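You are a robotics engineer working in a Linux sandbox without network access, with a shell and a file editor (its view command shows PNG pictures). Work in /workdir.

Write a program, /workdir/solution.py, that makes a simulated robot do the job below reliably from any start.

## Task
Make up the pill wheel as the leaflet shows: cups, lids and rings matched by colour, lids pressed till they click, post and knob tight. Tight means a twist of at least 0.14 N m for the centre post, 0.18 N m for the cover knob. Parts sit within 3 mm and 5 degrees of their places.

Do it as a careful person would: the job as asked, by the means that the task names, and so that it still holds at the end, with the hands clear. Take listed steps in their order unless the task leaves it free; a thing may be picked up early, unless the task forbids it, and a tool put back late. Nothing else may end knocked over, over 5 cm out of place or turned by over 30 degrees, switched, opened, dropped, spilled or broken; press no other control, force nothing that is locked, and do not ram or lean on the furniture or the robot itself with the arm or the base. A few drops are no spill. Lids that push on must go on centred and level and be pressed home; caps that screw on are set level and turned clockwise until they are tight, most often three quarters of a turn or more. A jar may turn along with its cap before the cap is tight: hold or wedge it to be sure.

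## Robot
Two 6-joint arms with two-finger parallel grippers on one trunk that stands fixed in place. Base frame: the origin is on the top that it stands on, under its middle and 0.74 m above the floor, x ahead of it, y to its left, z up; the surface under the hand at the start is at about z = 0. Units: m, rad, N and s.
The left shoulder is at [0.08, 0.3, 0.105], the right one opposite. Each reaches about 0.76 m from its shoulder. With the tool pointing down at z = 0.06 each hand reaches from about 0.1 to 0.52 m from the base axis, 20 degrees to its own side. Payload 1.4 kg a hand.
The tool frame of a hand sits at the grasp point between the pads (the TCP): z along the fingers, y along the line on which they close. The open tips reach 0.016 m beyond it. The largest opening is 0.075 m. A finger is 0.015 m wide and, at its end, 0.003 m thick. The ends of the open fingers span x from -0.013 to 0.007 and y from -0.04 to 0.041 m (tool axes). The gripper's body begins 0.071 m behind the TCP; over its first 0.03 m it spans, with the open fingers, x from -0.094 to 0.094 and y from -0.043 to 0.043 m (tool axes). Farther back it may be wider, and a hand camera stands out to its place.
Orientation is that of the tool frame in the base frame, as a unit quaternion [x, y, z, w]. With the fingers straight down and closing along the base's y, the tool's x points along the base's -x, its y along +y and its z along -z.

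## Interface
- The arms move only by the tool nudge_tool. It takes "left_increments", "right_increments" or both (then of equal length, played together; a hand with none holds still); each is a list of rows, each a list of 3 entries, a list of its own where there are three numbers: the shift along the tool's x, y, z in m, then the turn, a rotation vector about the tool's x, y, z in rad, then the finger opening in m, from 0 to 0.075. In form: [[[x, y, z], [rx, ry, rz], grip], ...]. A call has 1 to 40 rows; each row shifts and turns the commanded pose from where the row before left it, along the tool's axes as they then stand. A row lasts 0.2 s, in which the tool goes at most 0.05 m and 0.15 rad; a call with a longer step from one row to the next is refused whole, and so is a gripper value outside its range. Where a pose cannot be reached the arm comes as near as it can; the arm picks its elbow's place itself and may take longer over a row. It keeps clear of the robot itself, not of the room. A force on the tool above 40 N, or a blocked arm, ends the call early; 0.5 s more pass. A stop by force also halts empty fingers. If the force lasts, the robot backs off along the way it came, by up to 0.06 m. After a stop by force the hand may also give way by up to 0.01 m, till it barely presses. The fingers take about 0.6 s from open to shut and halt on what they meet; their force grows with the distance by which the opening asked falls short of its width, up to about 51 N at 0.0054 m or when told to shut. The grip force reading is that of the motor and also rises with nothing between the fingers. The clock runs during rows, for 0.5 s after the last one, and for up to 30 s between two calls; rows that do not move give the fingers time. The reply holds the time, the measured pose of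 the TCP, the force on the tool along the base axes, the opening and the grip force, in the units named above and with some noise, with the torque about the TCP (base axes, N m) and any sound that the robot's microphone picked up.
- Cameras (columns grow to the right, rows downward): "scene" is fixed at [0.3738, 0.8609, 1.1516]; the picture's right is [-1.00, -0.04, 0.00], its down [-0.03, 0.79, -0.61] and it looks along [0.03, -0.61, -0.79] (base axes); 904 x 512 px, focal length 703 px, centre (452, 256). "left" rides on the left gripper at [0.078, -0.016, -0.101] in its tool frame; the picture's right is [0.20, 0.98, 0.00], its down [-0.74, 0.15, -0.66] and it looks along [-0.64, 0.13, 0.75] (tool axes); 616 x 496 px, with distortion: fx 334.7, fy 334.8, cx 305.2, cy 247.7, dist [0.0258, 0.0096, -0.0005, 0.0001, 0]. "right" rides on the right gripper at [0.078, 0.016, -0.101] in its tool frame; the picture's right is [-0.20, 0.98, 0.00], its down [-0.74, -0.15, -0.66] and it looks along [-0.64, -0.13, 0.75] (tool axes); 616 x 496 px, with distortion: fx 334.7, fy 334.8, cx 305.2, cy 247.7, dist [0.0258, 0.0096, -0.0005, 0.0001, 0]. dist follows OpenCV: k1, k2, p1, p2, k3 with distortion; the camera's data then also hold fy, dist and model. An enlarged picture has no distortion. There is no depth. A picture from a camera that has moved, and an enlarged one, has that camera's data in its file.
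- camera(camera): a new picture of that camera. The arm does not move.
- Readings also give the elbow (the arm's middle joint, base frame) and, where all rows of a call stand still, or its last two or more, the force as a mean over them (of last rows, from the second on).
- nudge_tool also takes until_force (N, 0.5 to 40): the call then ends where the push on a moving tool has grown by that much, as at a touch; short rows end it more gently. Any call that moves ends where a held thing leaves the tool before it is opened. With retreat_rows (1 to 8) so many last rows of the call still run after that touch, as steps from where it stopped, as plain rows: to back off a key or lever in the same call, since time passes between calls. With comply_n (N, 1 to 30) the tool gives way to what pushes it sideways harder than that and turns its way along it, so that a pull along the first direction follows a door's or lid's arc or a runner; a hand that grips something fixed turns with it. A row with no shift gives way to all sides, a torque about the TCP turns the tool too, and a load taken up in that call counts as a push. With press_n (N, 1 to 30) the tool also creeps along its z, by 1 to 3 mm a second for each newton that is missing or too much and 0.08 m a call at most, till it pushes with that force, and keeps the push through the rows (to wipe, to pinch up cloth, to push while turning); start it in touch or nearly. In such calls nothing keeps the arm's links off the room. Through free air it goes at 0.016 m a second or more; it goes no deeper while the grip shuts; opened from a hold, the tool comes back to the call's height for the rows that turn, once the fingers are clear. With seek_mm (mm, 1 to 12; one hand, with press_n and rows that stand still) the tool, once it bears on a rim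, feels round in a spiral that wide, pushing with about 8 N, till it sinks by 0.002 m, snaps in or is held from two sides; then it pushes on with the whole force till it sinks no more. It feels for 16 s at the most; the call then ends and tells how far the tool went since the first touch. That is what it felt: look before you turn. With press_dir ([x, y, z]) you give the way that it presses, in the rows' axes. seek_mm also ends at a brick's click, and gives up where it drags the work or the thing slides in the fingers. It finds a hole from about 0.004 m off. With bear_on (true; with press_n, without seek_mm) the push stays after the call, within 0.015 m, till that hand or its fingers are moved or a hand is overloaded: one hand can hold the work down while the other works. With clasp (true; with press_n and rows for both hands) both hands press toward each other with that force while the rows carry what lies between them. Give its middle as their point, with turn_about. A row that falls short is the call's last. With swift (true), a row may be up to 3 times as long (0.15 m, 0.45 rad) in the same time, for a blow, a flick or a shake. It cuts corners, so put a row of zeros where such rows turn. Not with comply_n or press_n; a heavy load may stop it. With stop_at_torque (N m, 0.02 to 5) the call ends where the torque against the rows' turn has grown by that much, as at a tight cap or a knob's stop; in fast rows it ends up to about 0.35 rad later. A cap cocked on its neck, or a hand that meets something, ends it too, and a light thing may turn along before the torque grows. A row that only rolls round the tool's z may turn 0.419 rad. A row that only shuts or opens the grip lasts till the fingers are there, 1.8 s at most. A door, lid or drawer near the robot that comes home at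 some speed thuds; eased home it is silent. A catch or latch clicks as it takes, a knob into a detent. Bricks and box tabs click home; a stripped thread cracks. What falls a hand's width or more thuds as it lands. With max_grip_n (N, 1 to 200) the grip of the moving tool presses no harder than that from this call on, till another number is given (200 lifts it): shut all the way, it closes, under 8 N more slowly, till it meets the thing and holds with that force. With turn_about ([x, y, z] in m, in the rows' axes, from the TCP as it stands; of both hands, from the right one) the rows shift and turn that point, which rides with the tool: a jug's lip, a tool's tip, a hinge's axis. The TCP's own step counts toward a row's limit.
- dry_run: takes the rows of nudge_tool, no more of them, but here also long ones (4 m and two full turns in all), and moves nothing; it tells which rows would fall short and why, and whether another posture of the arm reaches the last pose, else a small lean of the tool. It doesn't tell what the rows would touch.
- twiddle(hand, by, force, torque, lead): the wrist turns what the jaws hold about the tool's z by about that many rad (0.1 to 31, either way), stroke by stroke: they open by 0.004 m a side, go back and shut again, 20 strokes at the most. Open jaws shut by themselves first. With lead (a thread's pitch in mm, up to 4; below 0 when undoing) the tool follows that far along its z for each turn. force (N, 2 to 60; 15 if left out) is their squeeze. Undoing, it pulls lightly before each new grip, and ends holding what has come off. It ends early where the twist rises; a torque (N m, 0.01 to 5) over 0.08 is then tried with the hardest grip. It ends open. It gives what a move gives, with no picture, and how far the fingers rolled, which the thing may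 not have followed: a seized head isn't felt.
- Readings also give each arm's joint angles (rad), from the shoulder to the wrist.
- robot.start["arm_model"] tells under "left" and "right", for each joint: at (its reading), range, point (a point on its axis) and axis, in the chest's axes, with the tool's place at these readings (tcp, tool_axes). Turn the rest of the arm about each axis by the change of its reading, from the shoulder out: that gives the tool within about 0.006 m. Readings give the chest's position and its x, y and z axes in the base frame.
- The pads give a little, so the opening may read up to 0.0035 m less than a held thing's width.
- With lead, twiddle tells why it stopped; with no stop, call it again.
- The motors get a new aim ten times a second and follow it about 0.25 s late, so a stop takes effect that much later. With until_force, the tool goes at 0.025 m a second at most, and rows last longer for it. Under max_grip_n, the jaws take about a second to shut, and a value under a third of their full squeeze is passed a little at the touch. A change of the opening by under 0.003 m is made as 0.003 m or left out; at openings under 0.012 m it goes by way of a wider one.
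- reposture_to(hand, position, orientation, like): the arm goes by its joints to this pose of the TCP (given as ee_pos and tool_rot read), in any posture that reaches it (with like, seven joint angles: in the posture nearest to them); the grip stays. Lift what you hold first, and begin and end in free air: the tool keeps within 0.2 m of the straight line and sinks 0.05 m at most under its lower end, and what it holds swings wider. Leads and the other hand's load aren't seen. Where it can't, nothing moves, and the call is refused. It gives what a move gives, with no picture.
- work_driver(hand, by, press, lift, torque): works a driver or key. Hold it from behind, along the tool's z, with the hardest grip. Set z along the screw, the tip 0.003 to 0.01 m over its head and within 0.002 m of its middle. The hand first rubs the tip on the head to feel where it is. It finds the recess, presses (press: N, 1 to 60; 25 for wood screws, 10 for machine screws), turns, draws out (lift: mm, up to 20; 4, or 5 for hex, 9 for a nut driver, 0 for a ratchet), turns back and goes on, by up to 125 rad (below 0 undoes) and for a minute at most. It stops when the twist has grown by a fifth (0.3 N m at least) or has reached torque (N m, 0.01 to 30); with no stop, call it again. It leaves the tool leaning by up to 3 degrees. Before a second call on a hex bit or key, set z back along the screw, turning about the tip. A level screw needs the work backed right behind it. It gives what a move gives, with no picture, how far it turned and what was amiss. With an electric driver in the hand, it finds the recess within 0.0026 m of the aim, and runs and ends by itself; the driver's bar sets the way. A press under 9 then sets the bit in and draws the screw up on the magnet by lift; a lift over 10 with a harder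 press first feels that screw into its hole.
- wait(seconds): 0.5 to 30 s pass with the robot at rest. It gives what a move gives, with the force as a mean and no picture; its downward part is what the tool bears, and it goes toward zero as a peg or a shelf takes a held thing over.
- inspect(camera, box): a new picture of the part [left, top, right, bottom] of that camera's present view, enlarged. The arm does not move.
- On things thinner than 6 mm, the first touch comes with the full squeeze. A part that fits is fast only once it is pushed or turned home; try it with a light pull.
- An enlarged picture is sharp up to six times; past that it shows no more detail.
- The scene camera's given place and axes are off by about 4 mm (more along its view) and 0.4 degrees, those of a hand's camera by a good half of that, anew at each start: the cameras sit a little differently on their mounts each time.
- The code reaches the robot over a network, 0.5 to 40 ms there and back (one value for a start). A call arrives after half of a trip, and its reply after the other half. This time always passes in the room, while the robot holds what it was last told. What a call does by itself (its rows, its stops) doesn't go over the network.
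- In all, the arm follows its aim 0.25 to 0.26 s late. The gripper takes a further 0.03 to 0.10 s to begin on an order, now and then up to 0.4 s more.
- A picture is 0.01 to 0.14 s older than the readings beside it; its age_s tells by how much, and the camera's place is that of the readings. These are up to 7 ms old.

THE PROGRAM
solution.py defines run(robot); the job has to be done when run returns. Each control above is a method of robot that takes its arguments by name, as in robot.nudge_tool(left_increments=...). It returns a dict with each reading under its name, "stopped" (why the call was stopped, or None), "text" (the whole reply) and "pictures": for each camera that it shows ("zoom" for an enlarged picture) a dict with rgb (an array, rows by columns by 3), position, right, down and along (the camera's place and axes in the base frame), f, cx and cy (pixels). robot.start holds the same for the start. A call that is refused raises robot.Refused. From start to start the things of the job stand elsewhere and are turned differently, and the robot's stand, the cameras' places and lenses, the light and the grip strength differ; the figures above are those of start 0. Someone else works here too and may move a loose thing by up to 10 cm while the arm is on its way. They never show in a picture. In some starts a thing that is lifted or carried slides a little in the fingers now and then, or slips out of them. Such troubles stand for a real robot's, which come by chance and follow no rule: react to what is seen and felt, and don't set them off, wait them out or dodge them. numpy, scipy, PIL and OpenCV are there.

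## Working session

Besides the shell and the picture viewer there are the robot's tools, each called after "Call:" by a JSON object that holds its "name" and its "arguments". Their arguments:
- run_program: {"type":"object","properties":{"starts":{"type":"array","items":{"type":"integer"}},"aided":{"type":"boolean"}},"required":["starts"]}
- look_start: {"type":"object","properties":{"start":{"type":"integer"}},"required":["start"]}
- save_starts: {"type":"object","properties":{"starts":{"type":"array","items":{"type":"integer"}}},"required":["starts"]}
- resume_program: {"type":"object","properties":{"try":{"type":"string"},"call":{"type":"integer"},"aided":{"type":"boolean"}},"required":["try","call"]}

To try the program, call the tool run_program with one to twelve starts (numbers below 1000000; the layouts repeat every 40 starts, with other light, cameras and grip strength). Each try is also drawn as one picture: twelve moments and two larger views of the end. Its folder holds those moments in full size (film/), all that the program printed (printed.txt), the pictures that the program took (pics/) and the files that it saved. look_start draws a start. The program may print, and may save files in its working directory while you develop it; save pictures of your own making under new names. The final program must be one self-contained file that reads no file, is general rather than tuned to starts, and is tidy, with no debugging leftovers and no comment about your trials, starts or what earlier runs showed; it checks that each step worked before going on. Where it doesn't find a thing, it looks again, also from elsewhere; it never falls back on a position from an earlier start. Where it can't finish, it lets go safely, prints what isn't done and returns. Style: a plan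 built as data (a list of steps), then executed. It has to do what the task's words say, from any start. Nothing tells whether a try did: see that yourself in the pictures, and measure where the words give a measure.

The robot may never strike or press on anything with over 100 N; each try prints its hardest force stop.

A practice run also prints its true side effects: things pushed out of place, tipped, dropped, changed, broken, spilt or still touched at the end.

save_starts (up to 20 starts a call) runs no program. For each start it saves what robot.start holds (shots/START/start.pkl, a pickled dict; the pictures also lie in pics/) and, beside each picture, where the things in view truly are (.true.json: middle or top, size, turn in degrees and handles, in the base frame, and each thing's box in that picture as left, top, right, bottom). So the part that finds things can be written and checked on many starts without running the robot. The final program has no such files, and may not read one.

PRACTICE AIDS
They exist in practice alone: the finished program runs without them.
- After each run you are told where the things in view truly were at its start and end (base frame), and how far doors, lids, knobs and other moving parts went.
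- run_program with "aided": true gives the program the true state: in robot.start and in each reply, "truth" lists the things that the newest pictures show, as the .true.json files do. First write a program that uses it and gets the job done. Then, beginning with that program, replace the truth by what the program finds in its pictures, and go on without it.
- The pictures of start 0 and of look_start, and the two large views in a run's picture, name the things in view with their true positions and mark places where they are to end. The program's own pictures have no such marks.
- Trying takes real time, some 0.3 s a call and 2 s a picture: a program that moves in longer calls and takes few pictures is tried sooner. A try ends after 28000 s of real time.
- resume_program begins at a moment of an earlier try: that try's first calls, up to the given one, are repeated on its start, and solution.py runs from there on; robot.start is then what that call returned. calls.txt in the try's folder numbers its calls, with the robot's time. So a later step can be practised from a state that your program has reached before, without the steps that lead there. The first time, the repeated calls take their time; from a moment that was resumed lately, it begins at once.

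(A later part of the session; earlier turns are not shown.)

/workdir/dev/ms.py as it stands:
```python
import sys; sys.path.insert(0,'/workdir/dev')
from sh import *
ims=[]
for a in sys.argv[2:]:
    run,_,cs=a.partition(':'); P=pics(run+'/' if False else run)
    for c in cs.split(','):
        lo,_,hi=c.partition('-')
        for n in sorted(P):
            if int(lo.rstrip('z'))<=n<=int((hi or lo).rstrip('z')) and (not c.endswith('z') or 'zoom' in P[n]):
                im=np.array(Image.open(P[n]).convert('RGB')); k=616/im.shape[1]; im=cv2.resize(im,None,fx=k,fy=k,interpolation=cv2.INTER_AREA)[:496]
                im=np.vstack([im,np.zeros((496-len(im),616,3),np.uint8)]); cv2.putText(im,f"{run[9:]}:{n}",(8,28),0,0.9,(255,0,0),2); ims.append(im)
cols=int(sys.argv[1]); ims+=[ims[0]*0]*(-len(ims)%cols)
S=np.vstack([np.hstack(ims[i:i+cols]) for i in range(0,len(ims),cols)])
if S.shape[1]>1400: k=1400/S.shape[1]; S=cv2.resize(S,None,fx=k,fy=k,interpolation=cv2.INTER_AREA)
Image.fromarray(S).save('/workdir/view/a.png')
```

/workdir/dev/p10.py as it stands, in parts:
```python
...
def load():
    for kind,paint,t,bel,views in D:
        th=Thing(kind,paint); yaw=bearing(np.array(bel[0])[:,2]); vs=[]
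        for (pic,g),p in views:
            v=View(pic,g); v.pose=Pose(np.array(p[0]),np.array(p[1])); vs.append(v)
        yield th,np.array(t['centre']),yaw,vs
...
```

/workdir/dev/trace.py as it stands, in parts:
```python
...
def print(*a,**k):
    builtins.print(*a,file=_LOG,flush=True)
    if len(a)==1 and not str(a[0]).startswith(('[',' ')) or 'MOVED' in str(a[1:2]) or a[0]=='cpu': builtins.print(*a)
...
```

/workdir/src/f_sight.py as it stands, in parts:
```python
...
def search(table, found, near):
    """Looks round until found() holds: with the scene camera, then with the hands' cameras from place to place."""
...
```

Call:
{"name": "run_program", "arguments": {"starts": [3200,3203,3204,3205,3214,3215,3217,3222,3224,3225,3231,3239], "aided": true}}

```text
start 3200: the program ran to its end; ended at 646 s after 415 calls; force stops 0; side effects: none; picture: runs/049_start3200/film.png
truly, at the start (base frame, m): pill wheel base middle [0.361, 0.046, 0.013], turned -134.0 degrees; red pill cup middle [0.532, 0.105, 0.014], turned -10.0 degrees; orange pill cup middle [0.333, 0.292, 0.014], turned -5.0 degrees; yellow pill cup middle [0.605, 0.163, 0.014], turned 164.0 degrees; green pill cup middle [0.633, 0.308, 0.014], turned 148.0 degrees; blue pill cup middle [0.474, 0.235, 0.014], turned -65.0 degrees; purple pill cup middle [0.585, 0.255, 0.014], turned 137.0 degrees; pink pill cup middle [0.457, 0.307, 0.014], turned -65.0 degrees; clear cover middle [0.72, 0.077, 0.029], turned -127.0 degrees; red cup lid middle [0.125, -0.125, 0.006], turned 78.0 degrees; orange cup lid middle [0.232, -0.157, 0.006], turned -112.0 degrees; yellow cup lid middle [0.215, -0.062, 0.006], turned -154.0 degrees; green cup lid middle [0.179, -0.199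, 0.006], turned 177.0 degrees; blue cup lid middle [0.001, -0.113, 0.006], turned -1.0 degrees; purple cup lid middle [0.145, -0.01, 0.006], turned -43.0 degrees; pink cup lid middle [0.27, -0.096, 0.006], turned -39.0 degrees
truly, at the end (base frame, m): pill wheel base middle [0.361, 0.046, 0.013], turned -134.0 degrees; red pill cup middle [0.532, 0.105, 0.014], turned -10.0 degrees; orange pill cup middle [0.333, 0.292, 0.014], turned -5.0 degrees; yellow pill cup middle [0.605, 0.163, 0.014], turned 164.0 degrees; green pill cup middle [0.633, 0.308, 0.014], turned 148.0 degrees; blue pill cup middle [0.474, 0.235, 0.014], turned -65.0 degrees; purple pill cup middle [0.585, 0.255, 0.014], turned 137.0 degrees; pink pill cup middle [0.457, 0.307, 0.014], turned -65.0 degrees; clear cover middle [0.72, 0.077, 0.029], turned -127.0 degrees; red cup lid middle [0.125, -0.125, 0.006], turned 78.0 degrees; orange cup lid middle [0.232, -0.157, 0.006], turned -112.0 degrees; yellow cup lid middle [0.215, -0.062, 0.006], turned -154.0 degrees; green cup lid middle [0.179, -0.199, 0.006], turned 177.0 degrees; blue cup lid middle [0.001, -0.113, 0.006], turned -1.0 degrees; purple cup lid middle [0.145, -0.01, 0.006], turned -43.0 degrees; pink cup lid middle [0.27, -0.096, 0.006], turned -39.0 degrees
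calibrate the right arm: the right arm could not be calibrated
calibrate the right arm: the right arm could not be calibrated
calibrate the right arm: the right arm could not be calibrated
calibrate the right arm: the right arm could not be calibrated
calibrate the right arm: the right arm could not be calibrated
calibrate the right arm: the right arm could not be calibrated
Not done: calibrate the right arm, find the parts
cpu 346 calls 415 time 646.3

start 3203: the program ran to its end; ended at 1187 s after 857 calls; force stops 0; side effects: none; picture: runs/049_start3203/film.png
truly, at the start (base frame, m): pill wheel base middle [0.292, 0.056, 0.013], turned -139.0 degrees; red pill cup middle [0.436, 0.129, 0.014], turned -83.0 degrees; orange pill cup middle [0.308, 0.28, 0.014], turned 64.0 degrees; yellow pill cup middle [0.57, 0.329, 0.014], turned -124.0 degrees; green pill cup middle [0.408, 0.303, 0.014], turned 63.0 degrees; blue pill cup middle [0.367, 0.2, 0.014], turned -16.0 degrees; purple pill cup middle [0.491, 0.232, 0.014], turned -29.0 degrees; pink pill cup middle [0.499, 0.305, 0.014], turned 51.0 degrees; clear cover middle [0.64, 0.148, 0.029], turned -161.0 degrees; red cup lid middle [-0.042, -0.098, 0.006], turned 83.0 degrees; orange cup lid middle [0.192, -0.171, 0.006], turned -180.0 degrees; yellow cup lid middle [0.064, -0.086, 0.006], turned 157.0 degrees; green cup lid middle [0.0, -0.178, 0.006], turned -153.0 degrees; blue cup lid middle [-0.036, -0.266, 0.006], turned 112.0 degrees; purple cup lid middle [0.139, -0.202, 0.006], turned 136.0 degrees; pink cup lid middle [0.119, -0.034, 0.006], turned 143.0 degrees
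truly, at the end (base frame, m): pill wheel base middle [0.293, 0.055, 0.013], turned -143.0 degrees; red pill cup middle [0.259, 0.101, 0.028], turned -123.0 degrees; orange pill cup middle [0.308, 0.11, 0.028], turned 44.0 degrees; yellow pill cup middle [0.347, 0.078, 0.028], turned -84.0 degrees; green pill cup middle [0.345, 0.028, 0.028], turned 23.0 degrees; blue pill cup middle [0.305, -0.002, 0.028], turned -46.0 degrees; purple pill cup middle [0.256, 0.01, 0.028], turned -138.0 degrees; pink pill cup middle [0.235, 0.056, 0.028], turned -20.0 degrees; clear cover middle [0.64, 0.148, 0.029], turned -161.0 degrees; red cup lid middle [0.259, 0.101, 0.042], turned -38.0 degrees; orange cup lid middle [0.308, 0.11, 0.042], turned -40.0 degrees; yellow cup lid middle [0.347, 0.078, 0.042], turned -135.0 degrees; green cup lid middle [0.345, 0.028, 0.042], turned 148.0 degrees; blue cup lid middle [-0.036, -0.266, 0.006], turned 112.0 degrees; purple cup lid middle [0.256, 0.01, 0.042], turned -144.0 degrees; pink cup lid middle [0.235, 0.056, 0.042], turned 143.0 degrees
set the blue lid on: no hand can take the blue lid
set the blue lid on: no hand can take the blue lid
set the blue lid on: no hand can take the blue lid
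set the blue lid on: no hand can take the blue lid
set the blue lid on: no hand can take the blue lid
set the blue lid on: no hand can take the blue lid
Not done: set the blue lid on, press the blue lid home, put the cover on, set the knob on, screw the knob tight
cpu 243 calls 857 time 1127.5

start 3204: the program ran to its end; ended at 1632 s after 1297 calls; force stops 0; side effects: none; picture: runs/049_start3204/film.png
truly, at the start (base frame, m): pill wheel base middle [0.377, 0.1, 0.013], turned -132.0 degrees; red pill cup middle [0.513, 0.178, 0.014], turned 15.0 degrees; orange pill cup middle [0.551, 0.295, 0.014], turned -42.0 degrees; yellow pill cup middle [0.593, 0.354, 0.014], turned -65.0 degrees; green pill cup middle [0.605, 0.481, 0.014], turned -67.0 degrees; blue pill cup middle [0.443, 0.279, 0.014], turned 54.0 degrees; purple pill cup middle [0.635, 0.211, 0.014], turned 103.0 degrees; clear cover middle [0.754, 0.102, 0.029], turned -133.0 degrees; red cup lid middle [0.236, -0.061, 0.006], turned -114.0 degrees; orange cup lid middle [0.263, -0.166, 0.006], turned -94.0 degrees; yellow cup lid middle [0.269, -0.002, 0.006], turned -130.0 degrees; green cup lid middle [0.191, -0.14, 0.006], turned 158.0 degrees; blue cup lid middle [0.107, 0.024, 0.006], turned -5.0 degrees; purple cup lid middle [0.186, 0.153, 0.006], turned -28.0 degrees; pink cup lid middle [0.328, -0.049, 0.006], turned 140.0 degrees; centre post middle [0.44, -0.065, 0.013], turned 172.0 degrees
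truly, at the end (base frame, m): pill wheel base middle [0.381, 0.098, 0.013], turned -139.0 degrees; red pill cup middle [0.344, 0.141, 0.028], turned -39.0 degrees; orange pill cup middle [0.392, 0.154, 0.028], turned -44.0 degrees; yellow pill cup middle [0.433, 0.125, 0.028], turned -76.0 degrees; green pill cup middle [0.435, 0.074, 0.028], turned -157.0 degrees; blue pill cup middle [0.397, 0.042, 0.028], turned -126.0 degrees; purple pill cup middle [0.347, 0.05, 0.028], turned 122.0 degrees; pink pill cup middle [0.324, 0.095, 0.028], turned 134.0 degrees; clear cover middle [0.38, 0.097, 0.045], turned -9.0 degrees; red cup lid middle [0.344, 0.141, 0.042], turned -95.0 degrees; orange cup lid middle [0.392, 0.154, 0.042], turned -35.0 degrees; yellow cup lid middle [0.433, 0.125, 0.042], turned -40.0 degrees; green cup lid middle [0.435, 0.074, 0.042], turned -140.0 degrees; blue cup lid middle [0.397, 0.042, 0.042], turned -65.0 degrees; purple cup lid middle [0.347, 0.05, 0.042], turned -18.0 degrees; pink cup lid middle [0.324, 0.095, 0.042], turned 80.0 degrees
[ 316  421.0s]    MOVED blue pill cup [0.443, 0.279, 0.014] [0.466, 0.208, 0.014] 54.0 55.0 0
put the blue cup in its ring: the blue cup is not where it was
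The pill wheel is made up.
cpu 201 calls 1297 time 1632.0

start 3205: the program ran to its end; ended at 1725 s after 1197 calls; force stops 0; side effects: none; picture: runs/049_start3205/film.png
truly, at the start (base frame, m): pill wheel base middle [0.398, 0.157, 0.013], turned -129.0 degrees; red pill cup middle [0.568, 0.22, 0.014], turned 27.0 degrees; orange pill cup middle [0.551, 0.323, 0.014], turned 124.0 degrees; yellow pill cup middle [0.738, 0.309, 0.014], turned 126.0 degrees; green pill cup middle [0.695, 0.433, 0.014], turned 67.0 degrees; blue pill cup middle [0.329, 0.309, 0.014], turned -168.0 degrees; purple pill cup middle [0.642, 0.313, 0.014], turned 37.0 degrees; pink pill cup middle [0.455, 0.417, 0.014], turned -166.0 degrees; clear cover middle [0.777, 0.13, 0.029], turned 10.0 degrees; red cup lid middle [0.239, -0.095, 0.006], turned -5.0 degrees; orange cup lid middle [0.326, -0.103, 0.006], turned -126.0 degrees; yellow cup lid middle [0.323, 0.026, 0.006], turned -143.0 degrees; green cup lid middle [0.127, -0.179, 0.006], turned 7.0 degrees; blue cup lid middle [0.102, -0.02, 0.006], turned -154.0 degrees; purple cup lid middle [0.198, 0.01, 0.006], turned 88.0 degrees; pink cup lid middle [0.297, -0.03, 0.006], turned -39.0 degrees
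truly, at the end (base frame, m): pill wheel base middle [0.398, 0.159, 0.013], turned -137.0 degrees; red pill cup middle [0.358, 0.201, 0.028], turned 77.0 degrees; orange pill cup middle [0.406, 0.216, 0.028], turned -144.0 degrees; yellow pill cup middle [0.448, 0.188, 0.028], turned 118.0 degrees; green pill cup middle [0.452, 0.137, 0.028], turned 39.0 degrees; blue pill cup middle [0.415, 0.103, 0.028], turned 162.0 degrees; purple pill cup middle [0.366, 0.111, 0.028], turned 7.0 degrees; pink pill cup middle [0.34, 0.154, 0.028], turned 174.0 degrees; clear cover middle [0.397, 0.158, 0.045], turned -47.0 degrees; red cup lid middle [0.358, 0.201, 0.042], turned 86.0 degrees; orange cup lid middle [0.406, 0.216, 0.042], turned -166.0 degrees; yellow cup lid middle [0.448, 0.188, 0.042], turned -72.0 degrees; green cup lid middle [0.452, 0.137, 0.042], turned 7.0 degrees; blue cup lid middle [0.415, 0.103, 0.042], turned -113.0 degrees; purple cup lid middle [0.366, 0.111, 0.042], turned 127.0 degrees; pink cup lid middle [0.34, 0.154, 0.042], turned -49.0 degrees
The pill wheel is made up.
cpu 380 calls 1197 time 1725.3

start 3214: the program ran to its end; ended at 1529 s after 1172 calls; force stops 0; side effects: none; picture: runs/049_start3214/film.png
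truly, at the start (base frame, m): pill wheel base middle [0.414, 0.09, 0.013], turned -50.0 degrees; red pill cup middle [0.526, 0.224, 0.014], turned 179.0 degrees; orange pill cup middle [0.368, 0.362, 0.014], turned 5.0 degrees; yellow pill cup middle [0.511, 0.334, 0.014], turned -29.0 degrees; green pill cup middle [0.61, 0.371, 0.014], turned 59.0 degrees; blue pill cup middle [0.231, 0.307, 0.014], turned 60.0 degrees; purple pill cup middle [0.444, 0.308, 0.014], turned -49.0 degrees; pink pill cup middle [0.43, 0.463, 0.014], turned 30.0 degrees; clear cover middle [0.694, 0.158, 0.029], turned 152.0 degrees; red cup lid middle [0.048, 0.103, 0.006], turned 18.0 degrees; orange cup lid middle [0.218, -0.097, 0.006], turned 38.0 degrees; yellow cup lid middle [0.226, 0.059, 0.006], turned -121.0 degrees; green cup lid middle [0.126, -0.039, 0.006], turned -35.0 degrees; blue cup lid middle [0.025, -0.164, 0.006], turned 80.0 degrees; purple cup lid middle [0.149, 0.156, 0.006], turned -167.0 degrees; pink cup lid middle [0.315, -0.04, 0.006], turned -130.0 degrees
truly, at the end (base frame, m): pill wheel base middle [0.421, 0.094, 0.013], turned -61.0 degrees; red pill cup middle [0.371, 0.066, 0.028], turned -165.0 degrees; orange pill cup middle [0.368, 0.116, 0.028], turned -40.0 degrees; yellow pill cup middle [0.405, 0.149, 0.028], turned 6.0 degrees; green pill cup middle [0.455, 0.141, 0.028], turned 14.0 degrees; blue pill cup middle [0.479, 0.097, 0.028], turned -44.0 degrees; purple pill cup middle [0.46, 0.051, 0.028], turned -21.0 degrees; pink pill cup middle [0.412, 0.036, 0.028], turned -54.0 degrees; clear cover middle [0.422, 0.094, 0.045], turned 0.0 degrees; red cup lid middle [0.371, 0.066, 0.042], turned -27.0 degrees; orange cup lid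 middle [0.368, 0.116, 0.042], turned 23.0 degrees; yellow cup lid middle [0.405, 0.149, 0.042], turned -126.0 degrees; green cup lid middle [0.455, 0.141, 0.042], turned 20.0 degrees; blue cup lid middle [0.479, 0.097, 0.042], turned -54.0 degrees; purple cup lid middle [0.46, 0.051, 0.042], turned 168.0 degrees; pink cup lid middle [0.412, 0.036, 0.042], turned -64.0 degrees
The pill wheel is made up.
cpu 173 calls 1172 time 1528.6

start 3215: the program ran to its end; ended at 1648 s after 1281 calls; force stops 0; side effects: none; picture: runs/049_start3215/film.png
truly, at the start (base frame, m): pill wheel base middle [0.438, 0.114, 0.013], turned -134.0 degrees; red pill cup middle [0.567, 0.234, 0.014], turned 163.0 degrees; orange pill cup middle [0.61, 0.343, 0.014], turned -35.0 degrees; yellow pill cup middle [0.707, 0.373, 0.014], turned -60.0 degrees; green pill cup middle [0.49, 0.486, 0.014], turned 99.0 degrees; blue pill cup middle [0.367, 0.316, 0.014], turned 127.0 degrees; purple pill cup middle [0.642, 0.279, 0.014], turned 7.0 degrees; pink pill cup middle [0.491, 0.313, 0.014], turned -100.0 degrees; clear cover middle [0.784, 0.178, 0.029], turned -1.0 degrees; red cup lid middle [0.133, 0.001, 0.006], turned -124.0 degrees; orange cup lid middle [0.239, -0.141, 0.006], turned -82.0 degrees; yellow cup lid middle [0.287, 0.008, 0.006], turned -138.0 degrees; green cup lid middle [0.177, -0.055, 0.006], turned 134.0 degrees; blue cup lid middle [0.126, -0.172, 0.006], turned 80.0 degrees; purple cup lid middle [0.144, 0.132, 0.006], turned 65.0 degrees; pink cup lid middle [0.339, -0.02, 0.006], turned -138.0 degrees
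truly, at the end (base frame, m): pill wheel base middle [0.439, 0.1, 0.013], turned -151.0 degrees; red pill cup middle [0.412, 0.15, 0.028], turned 180.0 degrees; orange pill cup middle [0.462, 0.153, 0.028], turned -60.0 degrees; yellow pill cup middle [0.496, 0.116, 0.028], turned -42.0 degrees; green pill cup middle [0.487, 0.066, 0.028], turned -155.0 degrees; blue pill cup middle [0.443, 0.042, 0.028], turned -5.0 degrees; purple pill cup middle [0.397, 0.061, 0.028], turned -74.0 degrees; pink pill cup middle [0.383, 0.109, 0.028], turned -153.0 degrees; clear cover middle [0.439, 0.101, 0.045], turned 11.0 degrees; red cup lid middle [0.412, 0.15, 0.042], turned -47.0 degrees; orange cup lid middle [0.462, 0.153, 0.042], turned 105.0 degrees; yellow cup lid middle [0.496, 0.116, 0.042], turned -11.0 degrees; green cup lid middle [0.487, 0.066, 0.042], turned 51.0 degrees; blue cup lid middle [0.443, 0.042, 0.042], turned -72.0 degrees; purple cup lid middle [0.397, 0.061, 0.042], turned 42.0 degrees; pink cup lid middle [0.383, 0.109, 0.042], turned -110.0 degrees
put the blue cup in its ring: the blue cup has slid in the fingers
[ 552  722.8s]    MOVED clear cover [0.784, 0.178, 0.029] [0.765, 0.107, 0.029] -1.0 -1.0 0
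The pill wheel is made up.
cpu 180 calls 1281 time 1648.1

start 3217: the program ran to its end; ended at 1677 s after 1300 calls; force stops 0; side effects: none; picture: runs/049_start3217/film.png
truly, at the start (base frame, m): pill wheel base middle [0.299, 0.16, 0.013], turned -131.0 degrees; red pill cup middle [0.524, 0.077, 0.014], turned 113.0 degrees; orange pill cup middle [0.523, 0.299, 0.014], turned 157.0 degrees; yellow pill cup middle [0.645, 0.344, 0.014], turned 37.0 degrees; green pill cup middle [0.735, 0.333, 0.014], turned 137.0 degrees; blue pill cup middle [0.394, 0.273, 0.014], turned 152.0 degrees; purple pill cup middle [0.611, 0.23, 0.014], turned 69.0 degrees; pink pill cup middle [0.575, 0.171, 0.014], turned -81.0 degrees; clear cover middle [0.74, 0.109, 0.029], turned -7.0 degrees; red cup lid middle [0.173, -0.019, 0.006], turned 129.0 degrees; orange cup lid middle [0.304, -0.07, 0.006], turned -160.0 degrees; yellow cup lid middle [0.209, 0.028, 0.006], turned -45.0 degrees; green cup lid middle [0.24, -0.139, 0.006], turned -34.0 degrees; blue cup lid middle [0.06, 0.066, 0.006], turned 33.0 degrees; purple cup lid middle [0.1, -0.002, 0.006], turned 56.0 degrees; pink cup lid middle [0.259, -0.026, 0.006], turned 62.0 degrees
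truly, at the end (base frame, m): pill wheel base middle [0.304, 0.159, 0.013], turned -134.0 degrees; red pill cup middle [0.263, 0.199, 0.028], turned 159.0 degrees; orange pill cup middle [0.31, 0.216, 0.028], turned 90.0 degrees; yellow pill cup middle [0.353, 0.189, 0.028], turned -12.0 degrees; green pill cup middle [0.359, 0.14, 0.028], turned 75.0 degrees; blue pill cup middle [0.324, 0.104, 0.028], turned 120.0 degrees; purple pill cup middle [0.274, 0.109, 0.028], turned 8.0 degrees; pink pill cup middle [0.247, 0.151, 0.028], turned -112.0 degrees; clear cover middle [0.303, 0.159, 0.045], turned -104.0 degrees; red cup lid middle [0.263, 0.199, 0.042], turned 156.0 degrees; orange cup lid middle [0.31, 0.216, 0.042], turned -123.0 degrees; yellow cup lid middle [0.353, 0.189, 0.042], turned 113.0 degrees; green cup lid middle [0.359, 0.14, 0.042], turned -66.0 degrees; blue cup lid middle [0.324, 0.104, 0.042], turned 21.0 degrees; purple cup lid middle [0.274, 0.109, 0.042], turned -105.0 degrees; pink cup lid middle [0.247, 0.151, 0.042], turned 51.0 degrees
The pill wheel is made up.
cpu 233 calls 1300 time 1676.7

start 3222: the program ran to its end; ended at 1495 s after 1176 calls; force stops 0; side effects: none; picture: runs/049_start3222/film.png
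truly, at the start (base frame, m): pill wheel base middle [0.448, 0.19, 0.013], turned -134.0 degrees; red pill cup middle [0.566, 0.308, 0.014], turned -31.0 degrees; orange pill cup middle [0.565, 0.398, 0.014], turned -65.0 degrees; yellow pill cup middle [0.698, 0.412, 0.014], turned -44.0 degrees; green pill cup middle [0.605, 0.537, 0.014], turned -81.0 degrees; blue pill cup middle [0.352, 0.388, 0.014], turned -140.0 degrees; purple pill cup middle [0.623, 0.333, 0.014], turned -35.0 degrees; pink pill cup middle [0.507, 0.489, 0.014], turned -111.0 degrees; clear cover middle [0.751, 0.242, 0.029], turned -66.0 degrees; red cup lid middle [0.312, -0.037, 0.006], turned 149.0 degrees; orange cup lid middle [0.201, 0.009, 0.006], turned -145.0 degrees; yellow cup lid middle [0.28, 0.158, 0.006], turned -13.0 degrees; green cup lid middle [0.247, -0.126, 0.006], turned 141.0 degrees; blue cup lid middle [0.094, -0.121, 0.006], turned -152.0 degrees; purple cup lid middle [0.256, 0.049, 0.006], turned -154.0 degrees; pink cup lid middle [0.317, 0.086, 0.006], turned -146.0 degrees
truly, at the end (base frame, m): pill wheel base middle [0.455, 0.191, 0.013], turned -149.0 degrees; red pill cup middle [0.426, 0.24, 0.028], turned 123.0 degrees; orange pill cup middle [0.476, 0.245, 0.028], turned -89.0 degrees; yellow pill cup middle [0.511, 0.209, 0.028], turned -17.0 degrees; green pill cup middle [0.504, 0.159, 0.028], turned -61.0 degrees; purple pill cup middle [0.414, 0.15, 0.028], turned -82.0 degrees; pink pill cup middle [0.399, 0.199, 0.028], turned -55.0 degrees; clear cover middle [0.455, 0.19, 0.045], turned -56.0 degrees; red cup lid middle [0.426, 0.24, 0.042], turned -150.0 degrees; orange cup lid middle [0.476, 0.245, 0.042], turned -89.0 degrees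; yellow cup lid middle [0.511, 0.209, 0.042], turned -68.0 degrees; green cup lid middle [0.504, 0.159, 0.042], turned 146.0 degrees; blue cup lid middle [0.461, 0.133, 0.042], turned 163.0 degrees; purple cup lid middle [0.414, 0.15, 0.042], turned -130.0 degrees; pink cup lid middle [0.399, 0.199, 0.042], turned 159.0 degrees; centre post middle [0.455, 0.191, 0.048], turned 102.0 degrees
put the green cup in its ring: the left arm stopped in row 7 (left hand): the held thing left the tool; the commanded pose is now the measured one
The pill wheel is made up.
cpu 157 calls 1176 time 1495.4

start 3224: the program ran to its end; ended at 1609 s after 1243 calls; force stops 0; side effects: none; picture: runs/049_start3224/film.png
truly, at the start (base frame, m): pill wheel base middle [0.303, 0.151, 0.013], turned -72.0 degrees; red pill cup middle [0.533, 0.024, 0.014], turned -32.0 degrees; orange pill cup middle [0.506, 0.261, 0.014], turned 16.0 degrees; yellow pill cup middle [0.679, 0.238, 0.014], turned -68.0 degrees; green pill cup middle [0.568, 0.423, 0.014], turned -68.0 degrees; blue pill cup middle [0.418, 0.303, 0.014], turned 145.0 degrees; purple pill cup middle [0.571, 0.089, 0.014], turned 120.0 degrees; pink pill cup middle [0.554, 0.335, 0.014], turned -47.0 degrees; clear cover middle [0.749, 0.048, 0.029], turned -70.0 degrees; red cup lid middle [0.196, -0.235, 0.006], turned -147.0 degrees; orange cup lid middle [0.136, -0.113, 0.006], turned -112.0 degrees; yellow cup lid middle [0.166, 0.012, 0.006], turned 27.0 degrees; green cup lid middle [0.24, -0.29, 0.006], turned -2.0 degrees; blue cup lid middle [-0.022, -0.148, 0.006], turned 25.0 degrees; purple cup lid middle [0.21, -0.032, 0.006], turned -25.0 degrees; pink cup lid middle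 [0.261, -0.076, 0.006], turned -108.0 degrees
truly, at the end (base frame, m): pill wheel base middle [0.304, 0.15, 0.013], turned -68.0 degrees; red pill cup middle [0.251, 0.128, 0.028], turned -42.0 degrees; orange pill cup middle [0.254, 0.178, 0.028], turned 13.0 degrees; yellow pill cup middle [0.296, 0.207, 0.028], turned -82.0 degrees; green pill cup middle [0.344, 0.193, 0.028], turned 52.0 degrees; blue pill cup middle [0.362, 0.146, 0.028], turned 114.0 degrees; purple pill cup middle [0.337, 0.102, 0.028], turned 95.0 degrees; pink pill cup middle [0.287, 0.094, 0.028], turned 15.0 degrees; clear cover middle [0.303, 0.149, 0.045], turned -74.0 degrees; red cup lid middle [0.251, 0.128, 0.042], turned -56.0 degrees; orange cup lid middle [0.254, 0.178, 0.042], turned -53.0 degrees; yellow cup lid middle [0.296, 0.207, 0.042], turned 108.0 degrees; green cup lid middle [0.344, 0.193, 0.042], turned 99.0 degrees; blue cup lid middle [0.362, 0.146, 0.042], turned -4.0 degrees; purple cup lid middle [0.337, 0.102, 0.042], turned 64.0 degrees; pink cup lid middle [0.287, 0.094, 0.042], turned -67.0 degrees
The pill wheel is made up.
cpu 205 calls 1243 time 1609.3

start 3225: the program ran to its end; ended at 1447 s after 1136 calls; force stops 0; side effects: none; picture: runs/049_start3225/film.png
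truly, at the start (base frame, m): pill wheel base middle [0.418, 0.124, 0.013], turned -138.0 degrees; red pill cup middle [0.599, 0.182, 0.014], turned -160.0 degrees; orange pill cup middle [0.454, 0.402, 0.014], turned 137.0 degrees; yellow pill cup middle [0.769, 0.323, 0.014], turned 30.0 degrees; green pill cup middle [0.762, 0.445, 0.014], turned -127.0 degrees; blue pill cup middle [0.524, 0.272, 0.014], turned -55.0 degrees; purple pill cup middle [0.65, 0.297, 0.014], turned -71.0 degrees; pink pill cup middle [0.52, 0.471, 0.014], turned -135.0 degrees; clear cover middle [0.75, 0.02, 0.029], turned -40.0 degrees; red cup lid middle [0.213, 0.15, 0.006], turned -152.0 degrees; orange cup lid middle [0.153, -0.034, 0.006], turned -40.0 degrees; yellow cup lid middle [0.281, -0.042, 0.006], turned 152.0 degrees; green cup lid middle [0.192, -0.115, 0.006], turned 135.0 degrees; blue cup lid middle [0.102, -0.143, 0.006], turned 130.0 degrees; centre post middle [0.371, -0.058, 0.013], turned -67.0 degrees; cover knob middle [0.305, -0.135, 0.009], turned 97.0 degrees
truly, at the end (base frame, m): pill wheel base middle [0.428, 0.13, 0.013], turned -151.0 degrees; red pill cup middle [0.401, 0.18, 0.028], turned -148.0 degrees; orange pill cup middle [0.451, 0.183, 0.028], turned 102.0 degrees; yellow pill cup middle [0.485, 0.146, 0.028], turned 2.0 degrees; green pill cup middle [0.476, 0.096, 0.028], turned 148.0 degrees; purple pill cup middle [0.386, 0.091, 0.028], turned -110.0 degrees; pink pill cup middle [0.372, 0.139, 0.028], turned 96.0 degrees; clear cover middle [0.428, 0.129, 0.045], turned 65.0 degrees; red cup lid middle [0.401, 0.18, 0.042], turned -98.0 degrees; orange cup lid middle [0.451, 0.183, 0.042], turned 14.0 degrees; yellow cup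 lid middle [0.485, 0.146, 0.042], turned 146.0 degrees; green cup lid middle [0.476, 0.096, 0.042], turned 96.0 degrees; blue cup lid middle [0.432, 0.071, 0.042], turned 113.0 degrees; purple cup lid middle [0.386, 0.091, 0.042], turned 132.0 degrees; pink cup lid middle [0.372, 0.139, 0.042], turned -122.0 degrees; centre post middle [0.428, 0.13, 0.048], turned -40.0 degrees
The pill wheel is made up.
cpu 147 calls 1136 time 1446.9

start 3231: the program ran to its end; ended at 1679 s after 1347 calls; force stops 0; side effects: none; picture: runs/049_start3231/film.png
truly, at the start (base frame, m): pill wheel base middle [0.43, 0.146, 0.013], turned -141.0 degrees; red pill cup middle [0.603, 0.189, 0.014], turned 111.0 degrees; orange pill cup middle [0.354, 0.306, 0.014], turned 128.0 degrees; yellow pill cup middle [0.674, 0.366, 0.014], turned -71.0 degrees; green pill cup middle [0.488, 0.464, 0.014], turned 114.0 degrees; blue pill cup middle [0.474, 0.324, 0.014], turned -142.0 degrees; purple pill cup middle [0.573, 0.247, 0.014], turned 29.0 degrees; pink pill cup middle [0.564, 0.347, 0.014], turned 90.0 degrees; clear cover middle [0.786, 0.137, 0.029], turned -47.0 degrees; red cup lid middle [0.098, 0.05, 0.006], turned 128.0 degrees; orange cup lid middle [0.274, -0.099, 0.006], turned 54.0 degrees; green cup lid middle [0.218, -0.171, 0.006], turned -156.0 degrees; blue cup lid middle [0.157, -0.2, 0.006], turned 79.0 degrees; purple cup lid middle [0.214, 0.078, 0.006], turned -78.0 degrees; pink cup lid middle [0.371, -0.121, 0.006], turned 153.0 degrees; centre post middle [0.547, 0.034, 0.013], turned -117.0 degrees
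truly, at the end (base frame, m): pill wheel base middle [0.434, 0.144, 0.013], turned -149.0 degrees; red pill cup middle [0.405, 0.193, 0.028], turned 140.0 degrees; orange pill cup middle [0.455, 0.198, 0.028], turned 108.0 degrees; yellow pill cup middle [0.49, 0.162, 0.028], turned -40.0 degrees; green pill cup middle [0.483, 0.112, 0.028], turned 102.0 degrees; blue pill cup middle [0.44, 0.086, 0.028], turned -152.0 degrees; purple pill cup middle [0.393, 0.103, 0.028], turned -32.0 degrees; pink pill cup middle [0.377, 0.151, 0.028], turned -32.0 degrees; clear cover middle [0.434, 0.144, 0.045], turned -101.0 degrees; red cup lid middle [0.405, 0.193, 0.042], turned 117.0 degrees; orange cup lid middle [0.455, 0.198, 0.042], turned 63.0 degrees; yellow cup lid middle [0.49, 0.162, 0.042], turned 86.0 degrees; green cup lid middle [0.483, 0.112, 0.042], turned 53.0 degrees; blue cup lid middle [0.44, 0.086, 0.042], turned -112.0 degrees; purple cup lid middle [0.393, 0.103, 0.042], turned -49.0 degrees; pink cup lid middle [0.377, 0.151, 0.042], turned 141.0 degrees
The pill wheel is made up.
cpu 204 calls 1347 time 1678.5

start 3239: the program ran to its end; ended at 1654 s after 1213 calls; force stops 0; side effects: none; picture: runs/049_start3239/film.png
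truly, at the start (base frame, m): pill wheel base middle [0.336, 0.09, 0.013], turned -135.0 degrees; red pill cup middle [0.531, 0.057, 0.014], turned -46.0 degrees; orange pill cup middle [0.489, 0.178, 0.014], turned -32.0 degrees; yellow pill cup middle [0.692, 0.209, 0.014], turned 25.0 degrees; green pill cup middle [0.587, 0.344, 0.014], turned -35.0 degrees; blue pill cup middle [0.282, 0.247, 0.014], turned 103.0 degrees; purple pill cup middle [0.465, 0.247, 0.014], turned 169.0 degrees; pink pill cup middle [0.411, 0.369, 0.014], turned -86.0 degrees; clear cover middle [0.751, 0.045, 0.029], turned -43.0 degrees; red cup lid middle [0.072, -0.099, 0.006], turned 124.0 degrees; orange cup lid middle [0.218, -0.197, 0.006], turned -73.0 degrees; yellow cup lid middle [0.216, -0.011, 0.006], turned -12.0 degrees; green cup lid middle [0.147, -0.238, 0.006], turned -91.0 degrees; blue cup lid middle [0.016, -0.152, 0.006], turned 151.0 degrees; purple cup lid middle [0.161, 0.043, 0.006], turned 156.0 degrees; pink cup lid middle [0.258, -0.09, 0.006], turned 111.0 degrees
truly, at the end (base frame, m): pill wheel base middle [0.338, 0.088, 0.013], turned -138.0 degrees; red pill cup middle [0.3, 0.131, 0.028], turned 26.0 degrees; orange pill cup middle [0.348, 0.145, 0.028], turned -92.0 degrees; yellow pill cup middle [0.389, 0.116, 0.028], turned 17.0 degrees; green pill cup middle [0.393, 0.067, 0.028], turned -76.0 degrees; blue pill cup middle [0.355, 0.032, 0.028], turned 73.0 degrees; purple pill cup middle [0.306, 0.04, 0.028], turned 140.0 degrees; pink pill cup middle [0.281, 0.084, 0.028], turned -162.0 degrees; clear cover middle [0.338, 0.088, 0.045], turned -95.0 degrees; red cup lid middle [0.3, 0.131, 0.042], turned -166.0 degrees; orange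 cup lid middle [0.348, 0.145, 0.042], turned -3.0 degrees; yellow cup lid middle [0.389, 0.116, 0.042], turned 28.0 degrees; green cup lid middle [0.393, 0.067, 0.042], turned 38.0 degrees; blue cup lid middle [0.355, 0.032, 0.042], turned -138.0 degrees; purple cup lid middle [0.306, 0.04, 0.042], turned 176.0 degrees; pink cup lid middle [0.281, 0.084, 0.042], turned 100.0 degrees
The pill wheel is made up.
cpu 194 calls 1213 time 1654.0
```

```bash
cd /workdir; cp -r src old/src_049; awk '/calibrate left/{f=1} f' runs/049_start3200/trace.txt | head -60 | cut -c1-220; echo; awk '/place blue lid/{f=1} f' runs/049_start3203/trace.txt | head -14 | cut -c1-200
```

```text
[  46   19.9s] calibrate left [array([0.42, 0.06, 0.  ])]
[  51   90.1s]    -> scatter 0.05 7
[  55   93.8s]    -> scatter 0.64 9
[  59   96.3s]    -> scatter 0.66 8
[  63   99.0s]    -> scatter 0.59 8
[  67  103.4s]    -> scatter 0.65 8
[  71  107.7s]    -> scatter 0.51 7
[  75  110.4s]    -> scatter 0.47 8
[  79  112.9s]    -> scatter 0.42 8
[  83  115.7s]    -> scatter 0.35 8
[  87  120.0s]    -> scatter 0.40 10
[  87  120.0s]   -> [ -5.53 -13.58  13.04  17.68  35.78  27.71  62.01  16.4    0.35  10.04   4.06   2.42   7.33  -1.58 -11.22  -0.86] [ 6.81 -1.3  -5.12]
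[  94  120.0s] calibrate right [[ 0.23 -0.11  0.01]
 [ 0.29 -0.05  0.01]
 [ 0.36  0.01  0.  ]
 [ 0.42  0.06  0.  ]]
[ 101  163.1s]    -> scatter 0.05 1
[ 105  165.6s]    -> scatter 1.97 10
[ 109  168.6s]    -> scatter 2.58 5
[ 113  171.6s]    -> scatter 2.54 3
[ 117  177.1s]    -> scatter 1.81 8
[ 121  182.7s]    -> scatter 2.15 4
[ 125  185.8s]    -> scatter 2.34 3
[ 129  188.6s]    -> scatter 2.11 11
[ 133  191.4s]    -> scatter 2.08 10
[ 137  199.6s]    -> scatter 2.18 12
calibrate the right arm: the right arm could not be calibrated
[ 137  199.6s] recover
[ 138  201.3s]  find_all None
[ 138  201.3s]   search [0.35 0.15 0.  ]
[ 186  385.0s]    -> missing []
[ 189  385.0s] calibrate right [[ 0.23 -0.11  0.01]
 [ 0.29 -0.05  0.01]
 [ 0.36  0.01  0.  ]
 [ 0.42  0.06  0.  ]]
[ 196  410.8s]    -> scatter 1.40 11
[ 200  413.5s]    -> scatter 2.13 5
[ 204  416.2s]    -> scatter 2.09 5
[ 208  419.2s]    -> scatter 1.66 2
[ 212  423.2s]    -> scatter 1.67 9
[ 216  429.2s]    -> scatter 1.71 10
[ 220  432.8s]    -> scatter 1.81 3
[ 224  435.5s]    -> scatter 1.97 11
[ 228  438.4s]    -> scatter 2.14 10
[ 232  448.5s]    -> scatter 2.15 12
calibrate the right arm: the right arm could not be calibrated
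[ 232  448.5s] recover
[ 236  450.1s] calibrate right [[ 0.23 -0.11  0.01]
 [ 0.29 -0.05  0.01]
 [ 0.36  0.01  0.  ]
 [ 0.42  0.06  0.  ]]
[ 241  456.6s]    -> scatter 1.44 11
[ 245  459.3s]    -> scatter 2.34 4
[ 249  462.0s]    -> scatter 1.86 5
[ 253  465.0s]    -> scatter 1.54 3
[ 257  470.2s]    -> scatter 1.79 9
[ 261  476.2s]    -> scatter 2.06 12
[ 265  479.7s]    -> scatter 2.02 3
[ 269  482.3s]    -> scatter 2.39 11
[ 273  485.3s]    -> scatter 2.17 10

[ 844 1117.4s] place blue lid
[ 847 1127.5s]    -> barred right [ -37.74 -265.71   19.28] 113 32
[ 847 1127.5s]    -> barred right [ -37.98 -267.27   19.71] 123 23
set the blue lid on: no hand can take the blue lid
[ 847 1127.5s] recover
[ 847 1127.5s] place blue lid
[ 849 1127.5s]    -> barred right [ -37.74 -265.71   19.28] 113 32
[ 849 1127.5s]    -> barred right [ -37.98 -267.27   19.71] 123 23
set the blue lid on: no hand can take the blue lid
[ 849 1127.5s] recover
[ 849 1127.5s] place blue lid
[ 851 1127.5s]    -> barred right [ -37.74 -265.71   19.28] 113 32
[ 851 1127.5s]    -> barred right [ -37.98 -267.27   19.71] 123 23
set the blue lid on: no hand can take the blue lid
```

```bash
cd /workdir && head -24 runs/049_start3200/trace.txt | cut -c1-200; head -20 runs/049_start3200/calls.txt | tr '\n' ';'; python dev/ms.py 3 049_start3200:1-14; cat runs/049_start3200/pics/000_scene.json; sed -n 845,856p runs/049_start3203/calls.txt
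```

```text
[   0    0.0s] look_round None
[  39   19.9s]   -> wheel (array([418.69,  63.24,   0.6 ]), 136) ([0.361, 0.046, 0.013], -224.0) leaflet (array([ 467.4 , -190.75,    0.  ]), 139)
       post: None truth None
       red cup: off [57.52 17.41  2.79] tilt 0/0
       orange cup: off [36.3  14.35  5.56] tilt 0/0
       yellow cup: off [56.6  18.18  3.72] tilt 0/0
       green cup: off [57.21 20.78  4.22] tilt 0/0
       blue cup: off [48.38 17.91  3.97] tilt 0/0
       purple cup: off [83.57 29.27 -2.47] tilt 90/0
       pink cup: off [82.63 33.56 -4.25] tilt 90/0
       red lid: off [31.05  8.02  3.01] tilt 0/0
       orange lid: off [42.18  9.98  0.9 ] tilt 0/0
       yellow lid: off [33.98  9.62  3.4 ] tilt 0/0
       green lid: off [31.14  6.93  3.56] tilt 0/0
       blue lid: off [26.97  7.32  2.74] tilt 0/0
       purple lid: off [46.93 13.36 -0.86] tilt 0/0
       pink lid: off [39.49  9.87  2.61] tilt 0/0
       cover: off [93.63 25.28 -2.61] tilt 0/0
       knob: [ 371.39 -150.13    0.53] truth None
[  46   19.9s] calibrate left [array([0.42, 0.06, 0.  ])]
[  51   90.1s]    -> scatter 0.05 7
[  55   93.8s]    -> scatter 0.64 9
[  59   96.3s]    -> scatter 0.66 8
[  63   99.0s]    -> scatter 0.59 8
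1 0.2 s camera;2 2.4 s nudge_tool;3 3.5 s dry_run;4 9.0 s nudge_tool;5 10.4 s nudge_tool;6 11.1 s dry_run;7 16.6 s nudge_tool;8 16.7 s camera;9 16.9 s dry_run;10 18.3 s nudge_tool;11 18.4 s dry_run;12 19.9 s nudge_tool;13 19.9 s camera;14 20.2 s inspect;15 20.6 s inspect;16 27.1 s inspect;17 34.5 s inspect;18 40.3 s inspect;19 46.4 s inspect;20 46.8 s inspect;{"position": [-1.6801, -0.5695, 0.5476], "right": [0.2928, -0.9562, 0.0], "down": [-0.1869, -0.0573, -0.9807], "along": [0.9377, 0.2872, -0.1955], "f": 703.4, "cx": 452.0, "cy": 256.0, "age_s": 0.079}845 1117.8 s camera
846 1120.3 s dry_run
847 1127.5 s nudge_tool
848 1139.2 s camera
849 1139.5 s inspect
850 1151.3 s camera
851 1151.6 s inspect
852 1163.2 s camera
853 1163.4 s inspect
854 1175.0 s camera
855 1175.2 s inspect
856 1187.0 s camera
```

View /workdir/view/a.png

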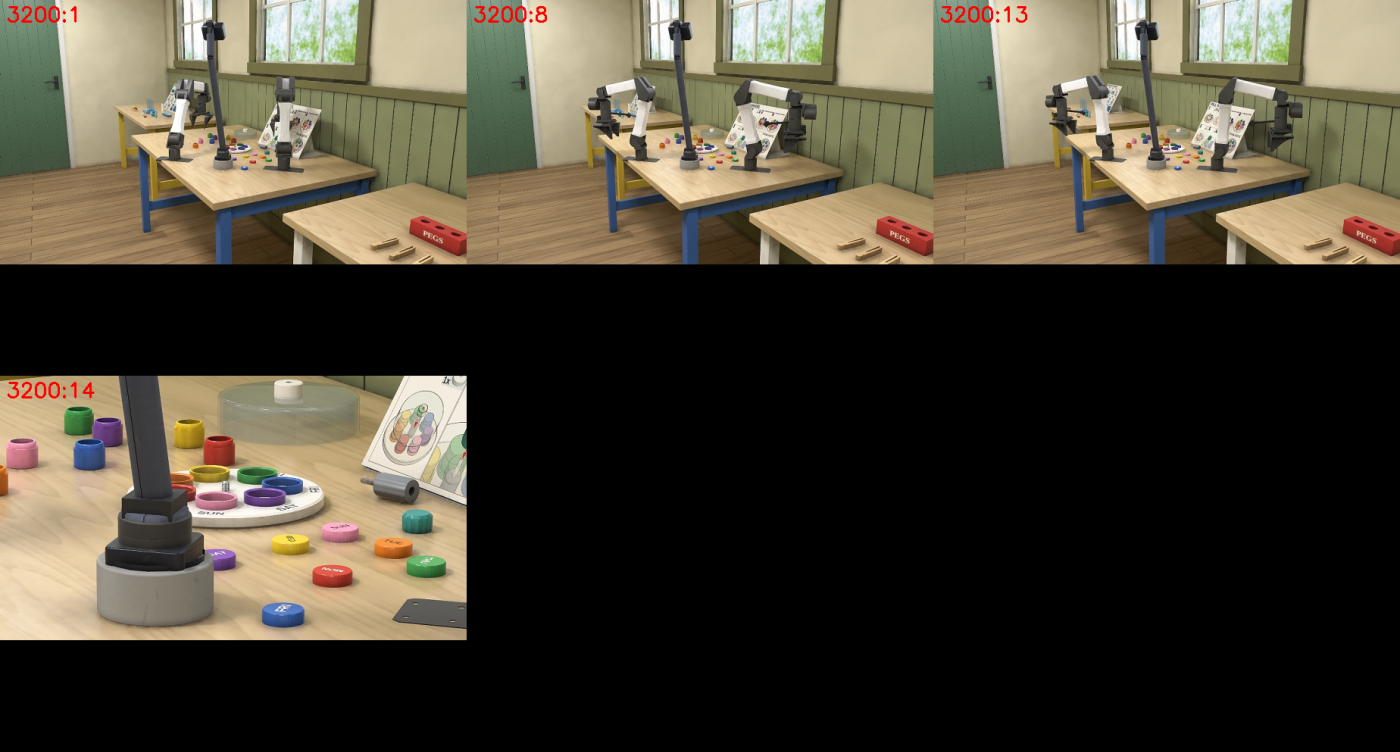

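```bash
cd /workdir && cat > /tmp/a.py <<'EOF'
import glob,json,pickle,numpy as np,re
LAY=pickle.load(open('/workdir/dev/layouts.pkl','rb')); D={}
for f in glob.glob('/workdir/shots/*/pics/000_scene.json')+glob.glob('/workdir/runs/*/pics/000_scene.json'):
    n=int(f.split('/')[3].split('start')[-1]); c=json.load(open(f)); v=np.array(c['position'])-LAY[n%40]['wheel'][0]; d=np.linalg.norm(v); D[n]=(d,np.degrees(np.arcsin(v[2]/d)),7*d*d/v[2])
print(len(D)); print(np.percentile([v[2] for v in D.values()],[10,25,50,75,85,90,95,100]).round())
print([(n,n%40,round(v[0],2),round(v[1]),round(v[2])) for n,v in sorted(D.items(),key=lambda kv:-kv[1][2])[:24]])
for f in sorted(glob.glob('/workdir/runs/0[34]*/trace.txt')):
    s=open(f).read(); m=re.search(r'wheel \(array\(\[(.*?)\]\), (\S+)\) \(\[(.*?)\], (\S+)\)',s); E=re.findall(r'-> \[([-\d. ]{60,})\] \[',s)
    if m and E:
        off=np.array(eval(m[1]))-np.array(eval(m[3]))*1000; e=[np.array(x.split(),float) for x in E]; sc=re.findall(r'scatter (\S+) \d+\n.{14}   -> \[',s)
        print(f.split('/')[3],round(D[int(f.split('/')[3].split('start')[1])][2]),off[:2].round(),[(x[6:8]-off[:2]).round() for x in e],sc)
EOF
python /tmp/a.py | sed 's/np.float64//g; s/array//g'
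```

```text
177
[ 9. 10. 11. 14. 17. 19. 20. 62.]
[(3200, 0, (2.2), 14, 62), (1004, 4, (2.23), 23, 41), (1026, 26, (1.41), 16, 36), (1074, 34, (1.7), 24, 30), (32, 32, (2.07), 35, 25), (1071, 31, (1.92), 34, 24), (1042, 2, (1.48), 27, 23), (1069, 29, (1.93), 40, 21), (15, 15, (1.95), 41, 21), (1053, 13, (1.81), 38, 20), (1050, 10, (1.77), 38, 20), (1077, 37, (1.8), 40, 20), (24, 24, (1.83), 41, 19), (1032, 32, (2.09), 49, 19), (1010, 10, (1.88), 43, 19), (3135, 15, (1.53), 34, 19), (1014, 14, (1.49), 34, 19), (14, 14, (1.91), 46, 19), (1046, 6, (1.81), 43, 18), (3125, 5, (1.83), 45, 18), (2006, 6, (1.82), 47, 17), (1027, 27, (1.83), 47, 17), (1, 1, (1.84), 48, 17), (3123, 3, (1.5), 37, 17)]
034_start10 12 [-1.  6.] [([3., 3.]), ([-12.,  -2.])] ['0.20', '0.49']
034_start1022 10 [  4. -12.] [([-0., -3.]), ([-7.,  3.])] ['0.31', '0.33']
034_start1023 10 [5. 4.] [([-3.,  0.]), ([10., -2.])] ['0.32', '0.55']
034_start1047 11 [-3. -4.] [([9., 6.]), ([26., -5.])] ['0.29', '0.49']
034_start1071 24 [-33.  -3.] [([4., 8.]), ([ 21., -11.])] ['0.32', '0.47']
034_start1074 30 [-23.  26.] [([8., 1.]), ([-5.,  3.])] ['0.32', '0.51']
034_start16 11 [-2.  1.] [([20.,  3.]), ([-3., -1.])] ['0.24', '0.47']
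035_start1022 10 [  4. -12.] [([-2., -3.]), ([-7.,  3.])] ['0.34', '0.42']
035_start1023 10 [5. 4.] [([-3., -0.]), ([8., 1.])] ['0.30', '0.52']
035_start1071 24 [-33.  -3.] [([5., 9.]), ([ 22., -14.])] ['0.36', '0.63']
035_start2000 14 [10.  3.] [([6., 3.]), ([-12.,   6.])] ['0.34', '0.54']
035_start2001 11 [ 3. -2.] [([ 5., -1.]), ([-17.,  -4.])] ['0.28', '0.49']
035_start2002 13 [10.  6.] [([-0.,  2.]), ([14., -6.])] ['0.29', '0.52']
035_start2004 13 [ 4. -5.] [([-18.,  -1.]), ([12., -2.])] ['0.26', '0.32']
035_start2005 12 [-2. -7.] [([-1.,  3.]), ([-15.,   1.])] ['0.25', '0.43']
035_start2008 11 [ 0. 10.] [([-4., -2.]), ([-22.,   6.])] ['0.26', '0.45']
035_start2009 14 [9. 1.] [([-4.,  3.]), ([-9.,  4.])] ['0.21', '0.54']
035_start2012 10 [-0.  5.] [([-1., -4.]), ([7., 2.])] ['0.27', '0.74']
039_start2011 14 [ 1. -2.] [([2., 1.]), ([8., 1.])] ['0.27', '0.51']
039_start2015 14 [ 2. -3.] [([-11.,   3.]), ([-20.,  -2.])] ['0.28', '0.32']
039_start2017 11 [-0.  3.] [([-0., -0.]), ([-8., -3.])] ['0.27', '0.38']
039_start2018 17 [-8.  6.] [([35.,  3.]), ([-4.,  2.])] ['0.34', '0.47']
039_start2020 11 [7. 4.] [([-1.,  1.]), ([2., 1.])] ['0.17', '0.50']
039_start2021 11 [ 1. -8.] [([5., 1.]), ([-8., -1.])] ['0.27', '0.35']
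039_start2024 8 [0. 0.] [([ 4., -1.]), ([2., 1.])] ['0.27', '0.42']
039_start2025 10 [-2. -1.] [([13.,  1.]), ([-8.,  2.])] ['0.29', '0.36']
039_start2027 9 [-7.  8.] [([-13.,   6.]), ([14., -2.])] ['0.33', '0.38']
039_start2029 12 [10. -3.] [([ 5., -6.]), ([14., -4.])] ['0.22', '0.51']
041_start3003 16 [5. 2.] [([4., 6.])] ['0.30']
041_start3007 9 [8. 2.] [([10.,  8.]), ([17.,  1.])] ['0.33', '0.63']
041_start3036 10 [-4. 11.] [([13.,  6.]), ([-16.,  -1.])] ['0.29', '0.31']
041_start3039 9 [ 0. -3.] [([-6.,  8.]), ([-0., -3.])] ['0.36', '0.38']
047_start3123 17 [-4. -0.] [([4., 6.]), ([-6., -0.])] ['0.29', '0.45']
047_start3124 10 [8. 3.] [([-18.,  -0.]), ([12., -2.])] ['0.30', '0.44']
047_start3125 18 [-11.   4.] [([-2.,  3.]), ([-15.,   4.])] ['0.30', '0.43']
047_start3127 16 [-1. -6.] [([ 9., 10.]), ([18.,  3.])] ['0.33', '0.56']
047_start3135 19 [12. 13.] [([-10.,   4.]), ([-23.,  -0.])] ['0.23', '0.58']
047_start3144 15 [11.  3.] [([ 4., -2.]), ([2., 3.])] ['0.25', '0.35']
047_start3145 10 [ 0. -3.] [([10., -1.]), ([-8., -3.])] ['0.26', '0.58']
047_start3147 11 [-1.  1.] [([-14.,   5.]), ([16., -6.])] ['0.27', '0.35']
047_start3151 13 [-1.  2.] [([3., 6.]), ([17., -2.])] ['0.38', '0.46']
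047_start3152 12 [  4. -13.] [([14., -1.]), ([ 8., -3.])] ['0.29', '0.51']
047_start3156 12 [-1. -5.] [([12.,  1.]), ([-10.,  -3.])] ['0.21', '0.33']
047_start3159 9 [  6. -11.] [([-4.,  9.]), ([-2., -3.])] ['0.32', '0.51']
049_start3200 62 [58. 17.] [([ 4., -1.])] ['0.40']
049_start3203 12 [ 0. -8.] [([5., 7.]), ([-8.,  1.])] ['0.34', '0.37']
049_start3204 9 [-1. -0.] [([-17.,  -0.]), ([11., -2.])] ['0.34', '0.42']
049_start3205 16 [ -0. -11.] [([0., 7.]), ([-17.,   6.])] ['0.29', '0.45']
049_start3214 17 [18.  4.] [([ 6., -3.]), ([-2., -1.])] ['0.30', '0.79']
049_start3215 14 [-5. -5.] [([-12.,  -0.]), ([-18.,  -5.])] ['0.26', '0.47']
049_start3222 10 [-5. -1.] [([ 0., -1.]), ([-7.,  1.])] ['0.29', '0.47']
049_start3224 12 [7. 7.] [([ 2., -4.]), ([6., 1.])] ['0.27', '0.49']
049_start3225 9 [ 8. -6.] [([11., -1.]), ([-5., -0.])] ['0.31', '0.34']
049_start3231 14 [-9.  2.] [([ 5., 10.]), ([11., -2.])] ['0.46', '0.65']
049_start3239 11 [5. 1.] [([-4.,  9.]), ([-5., -0.])] ['0.24', '0.39']
```

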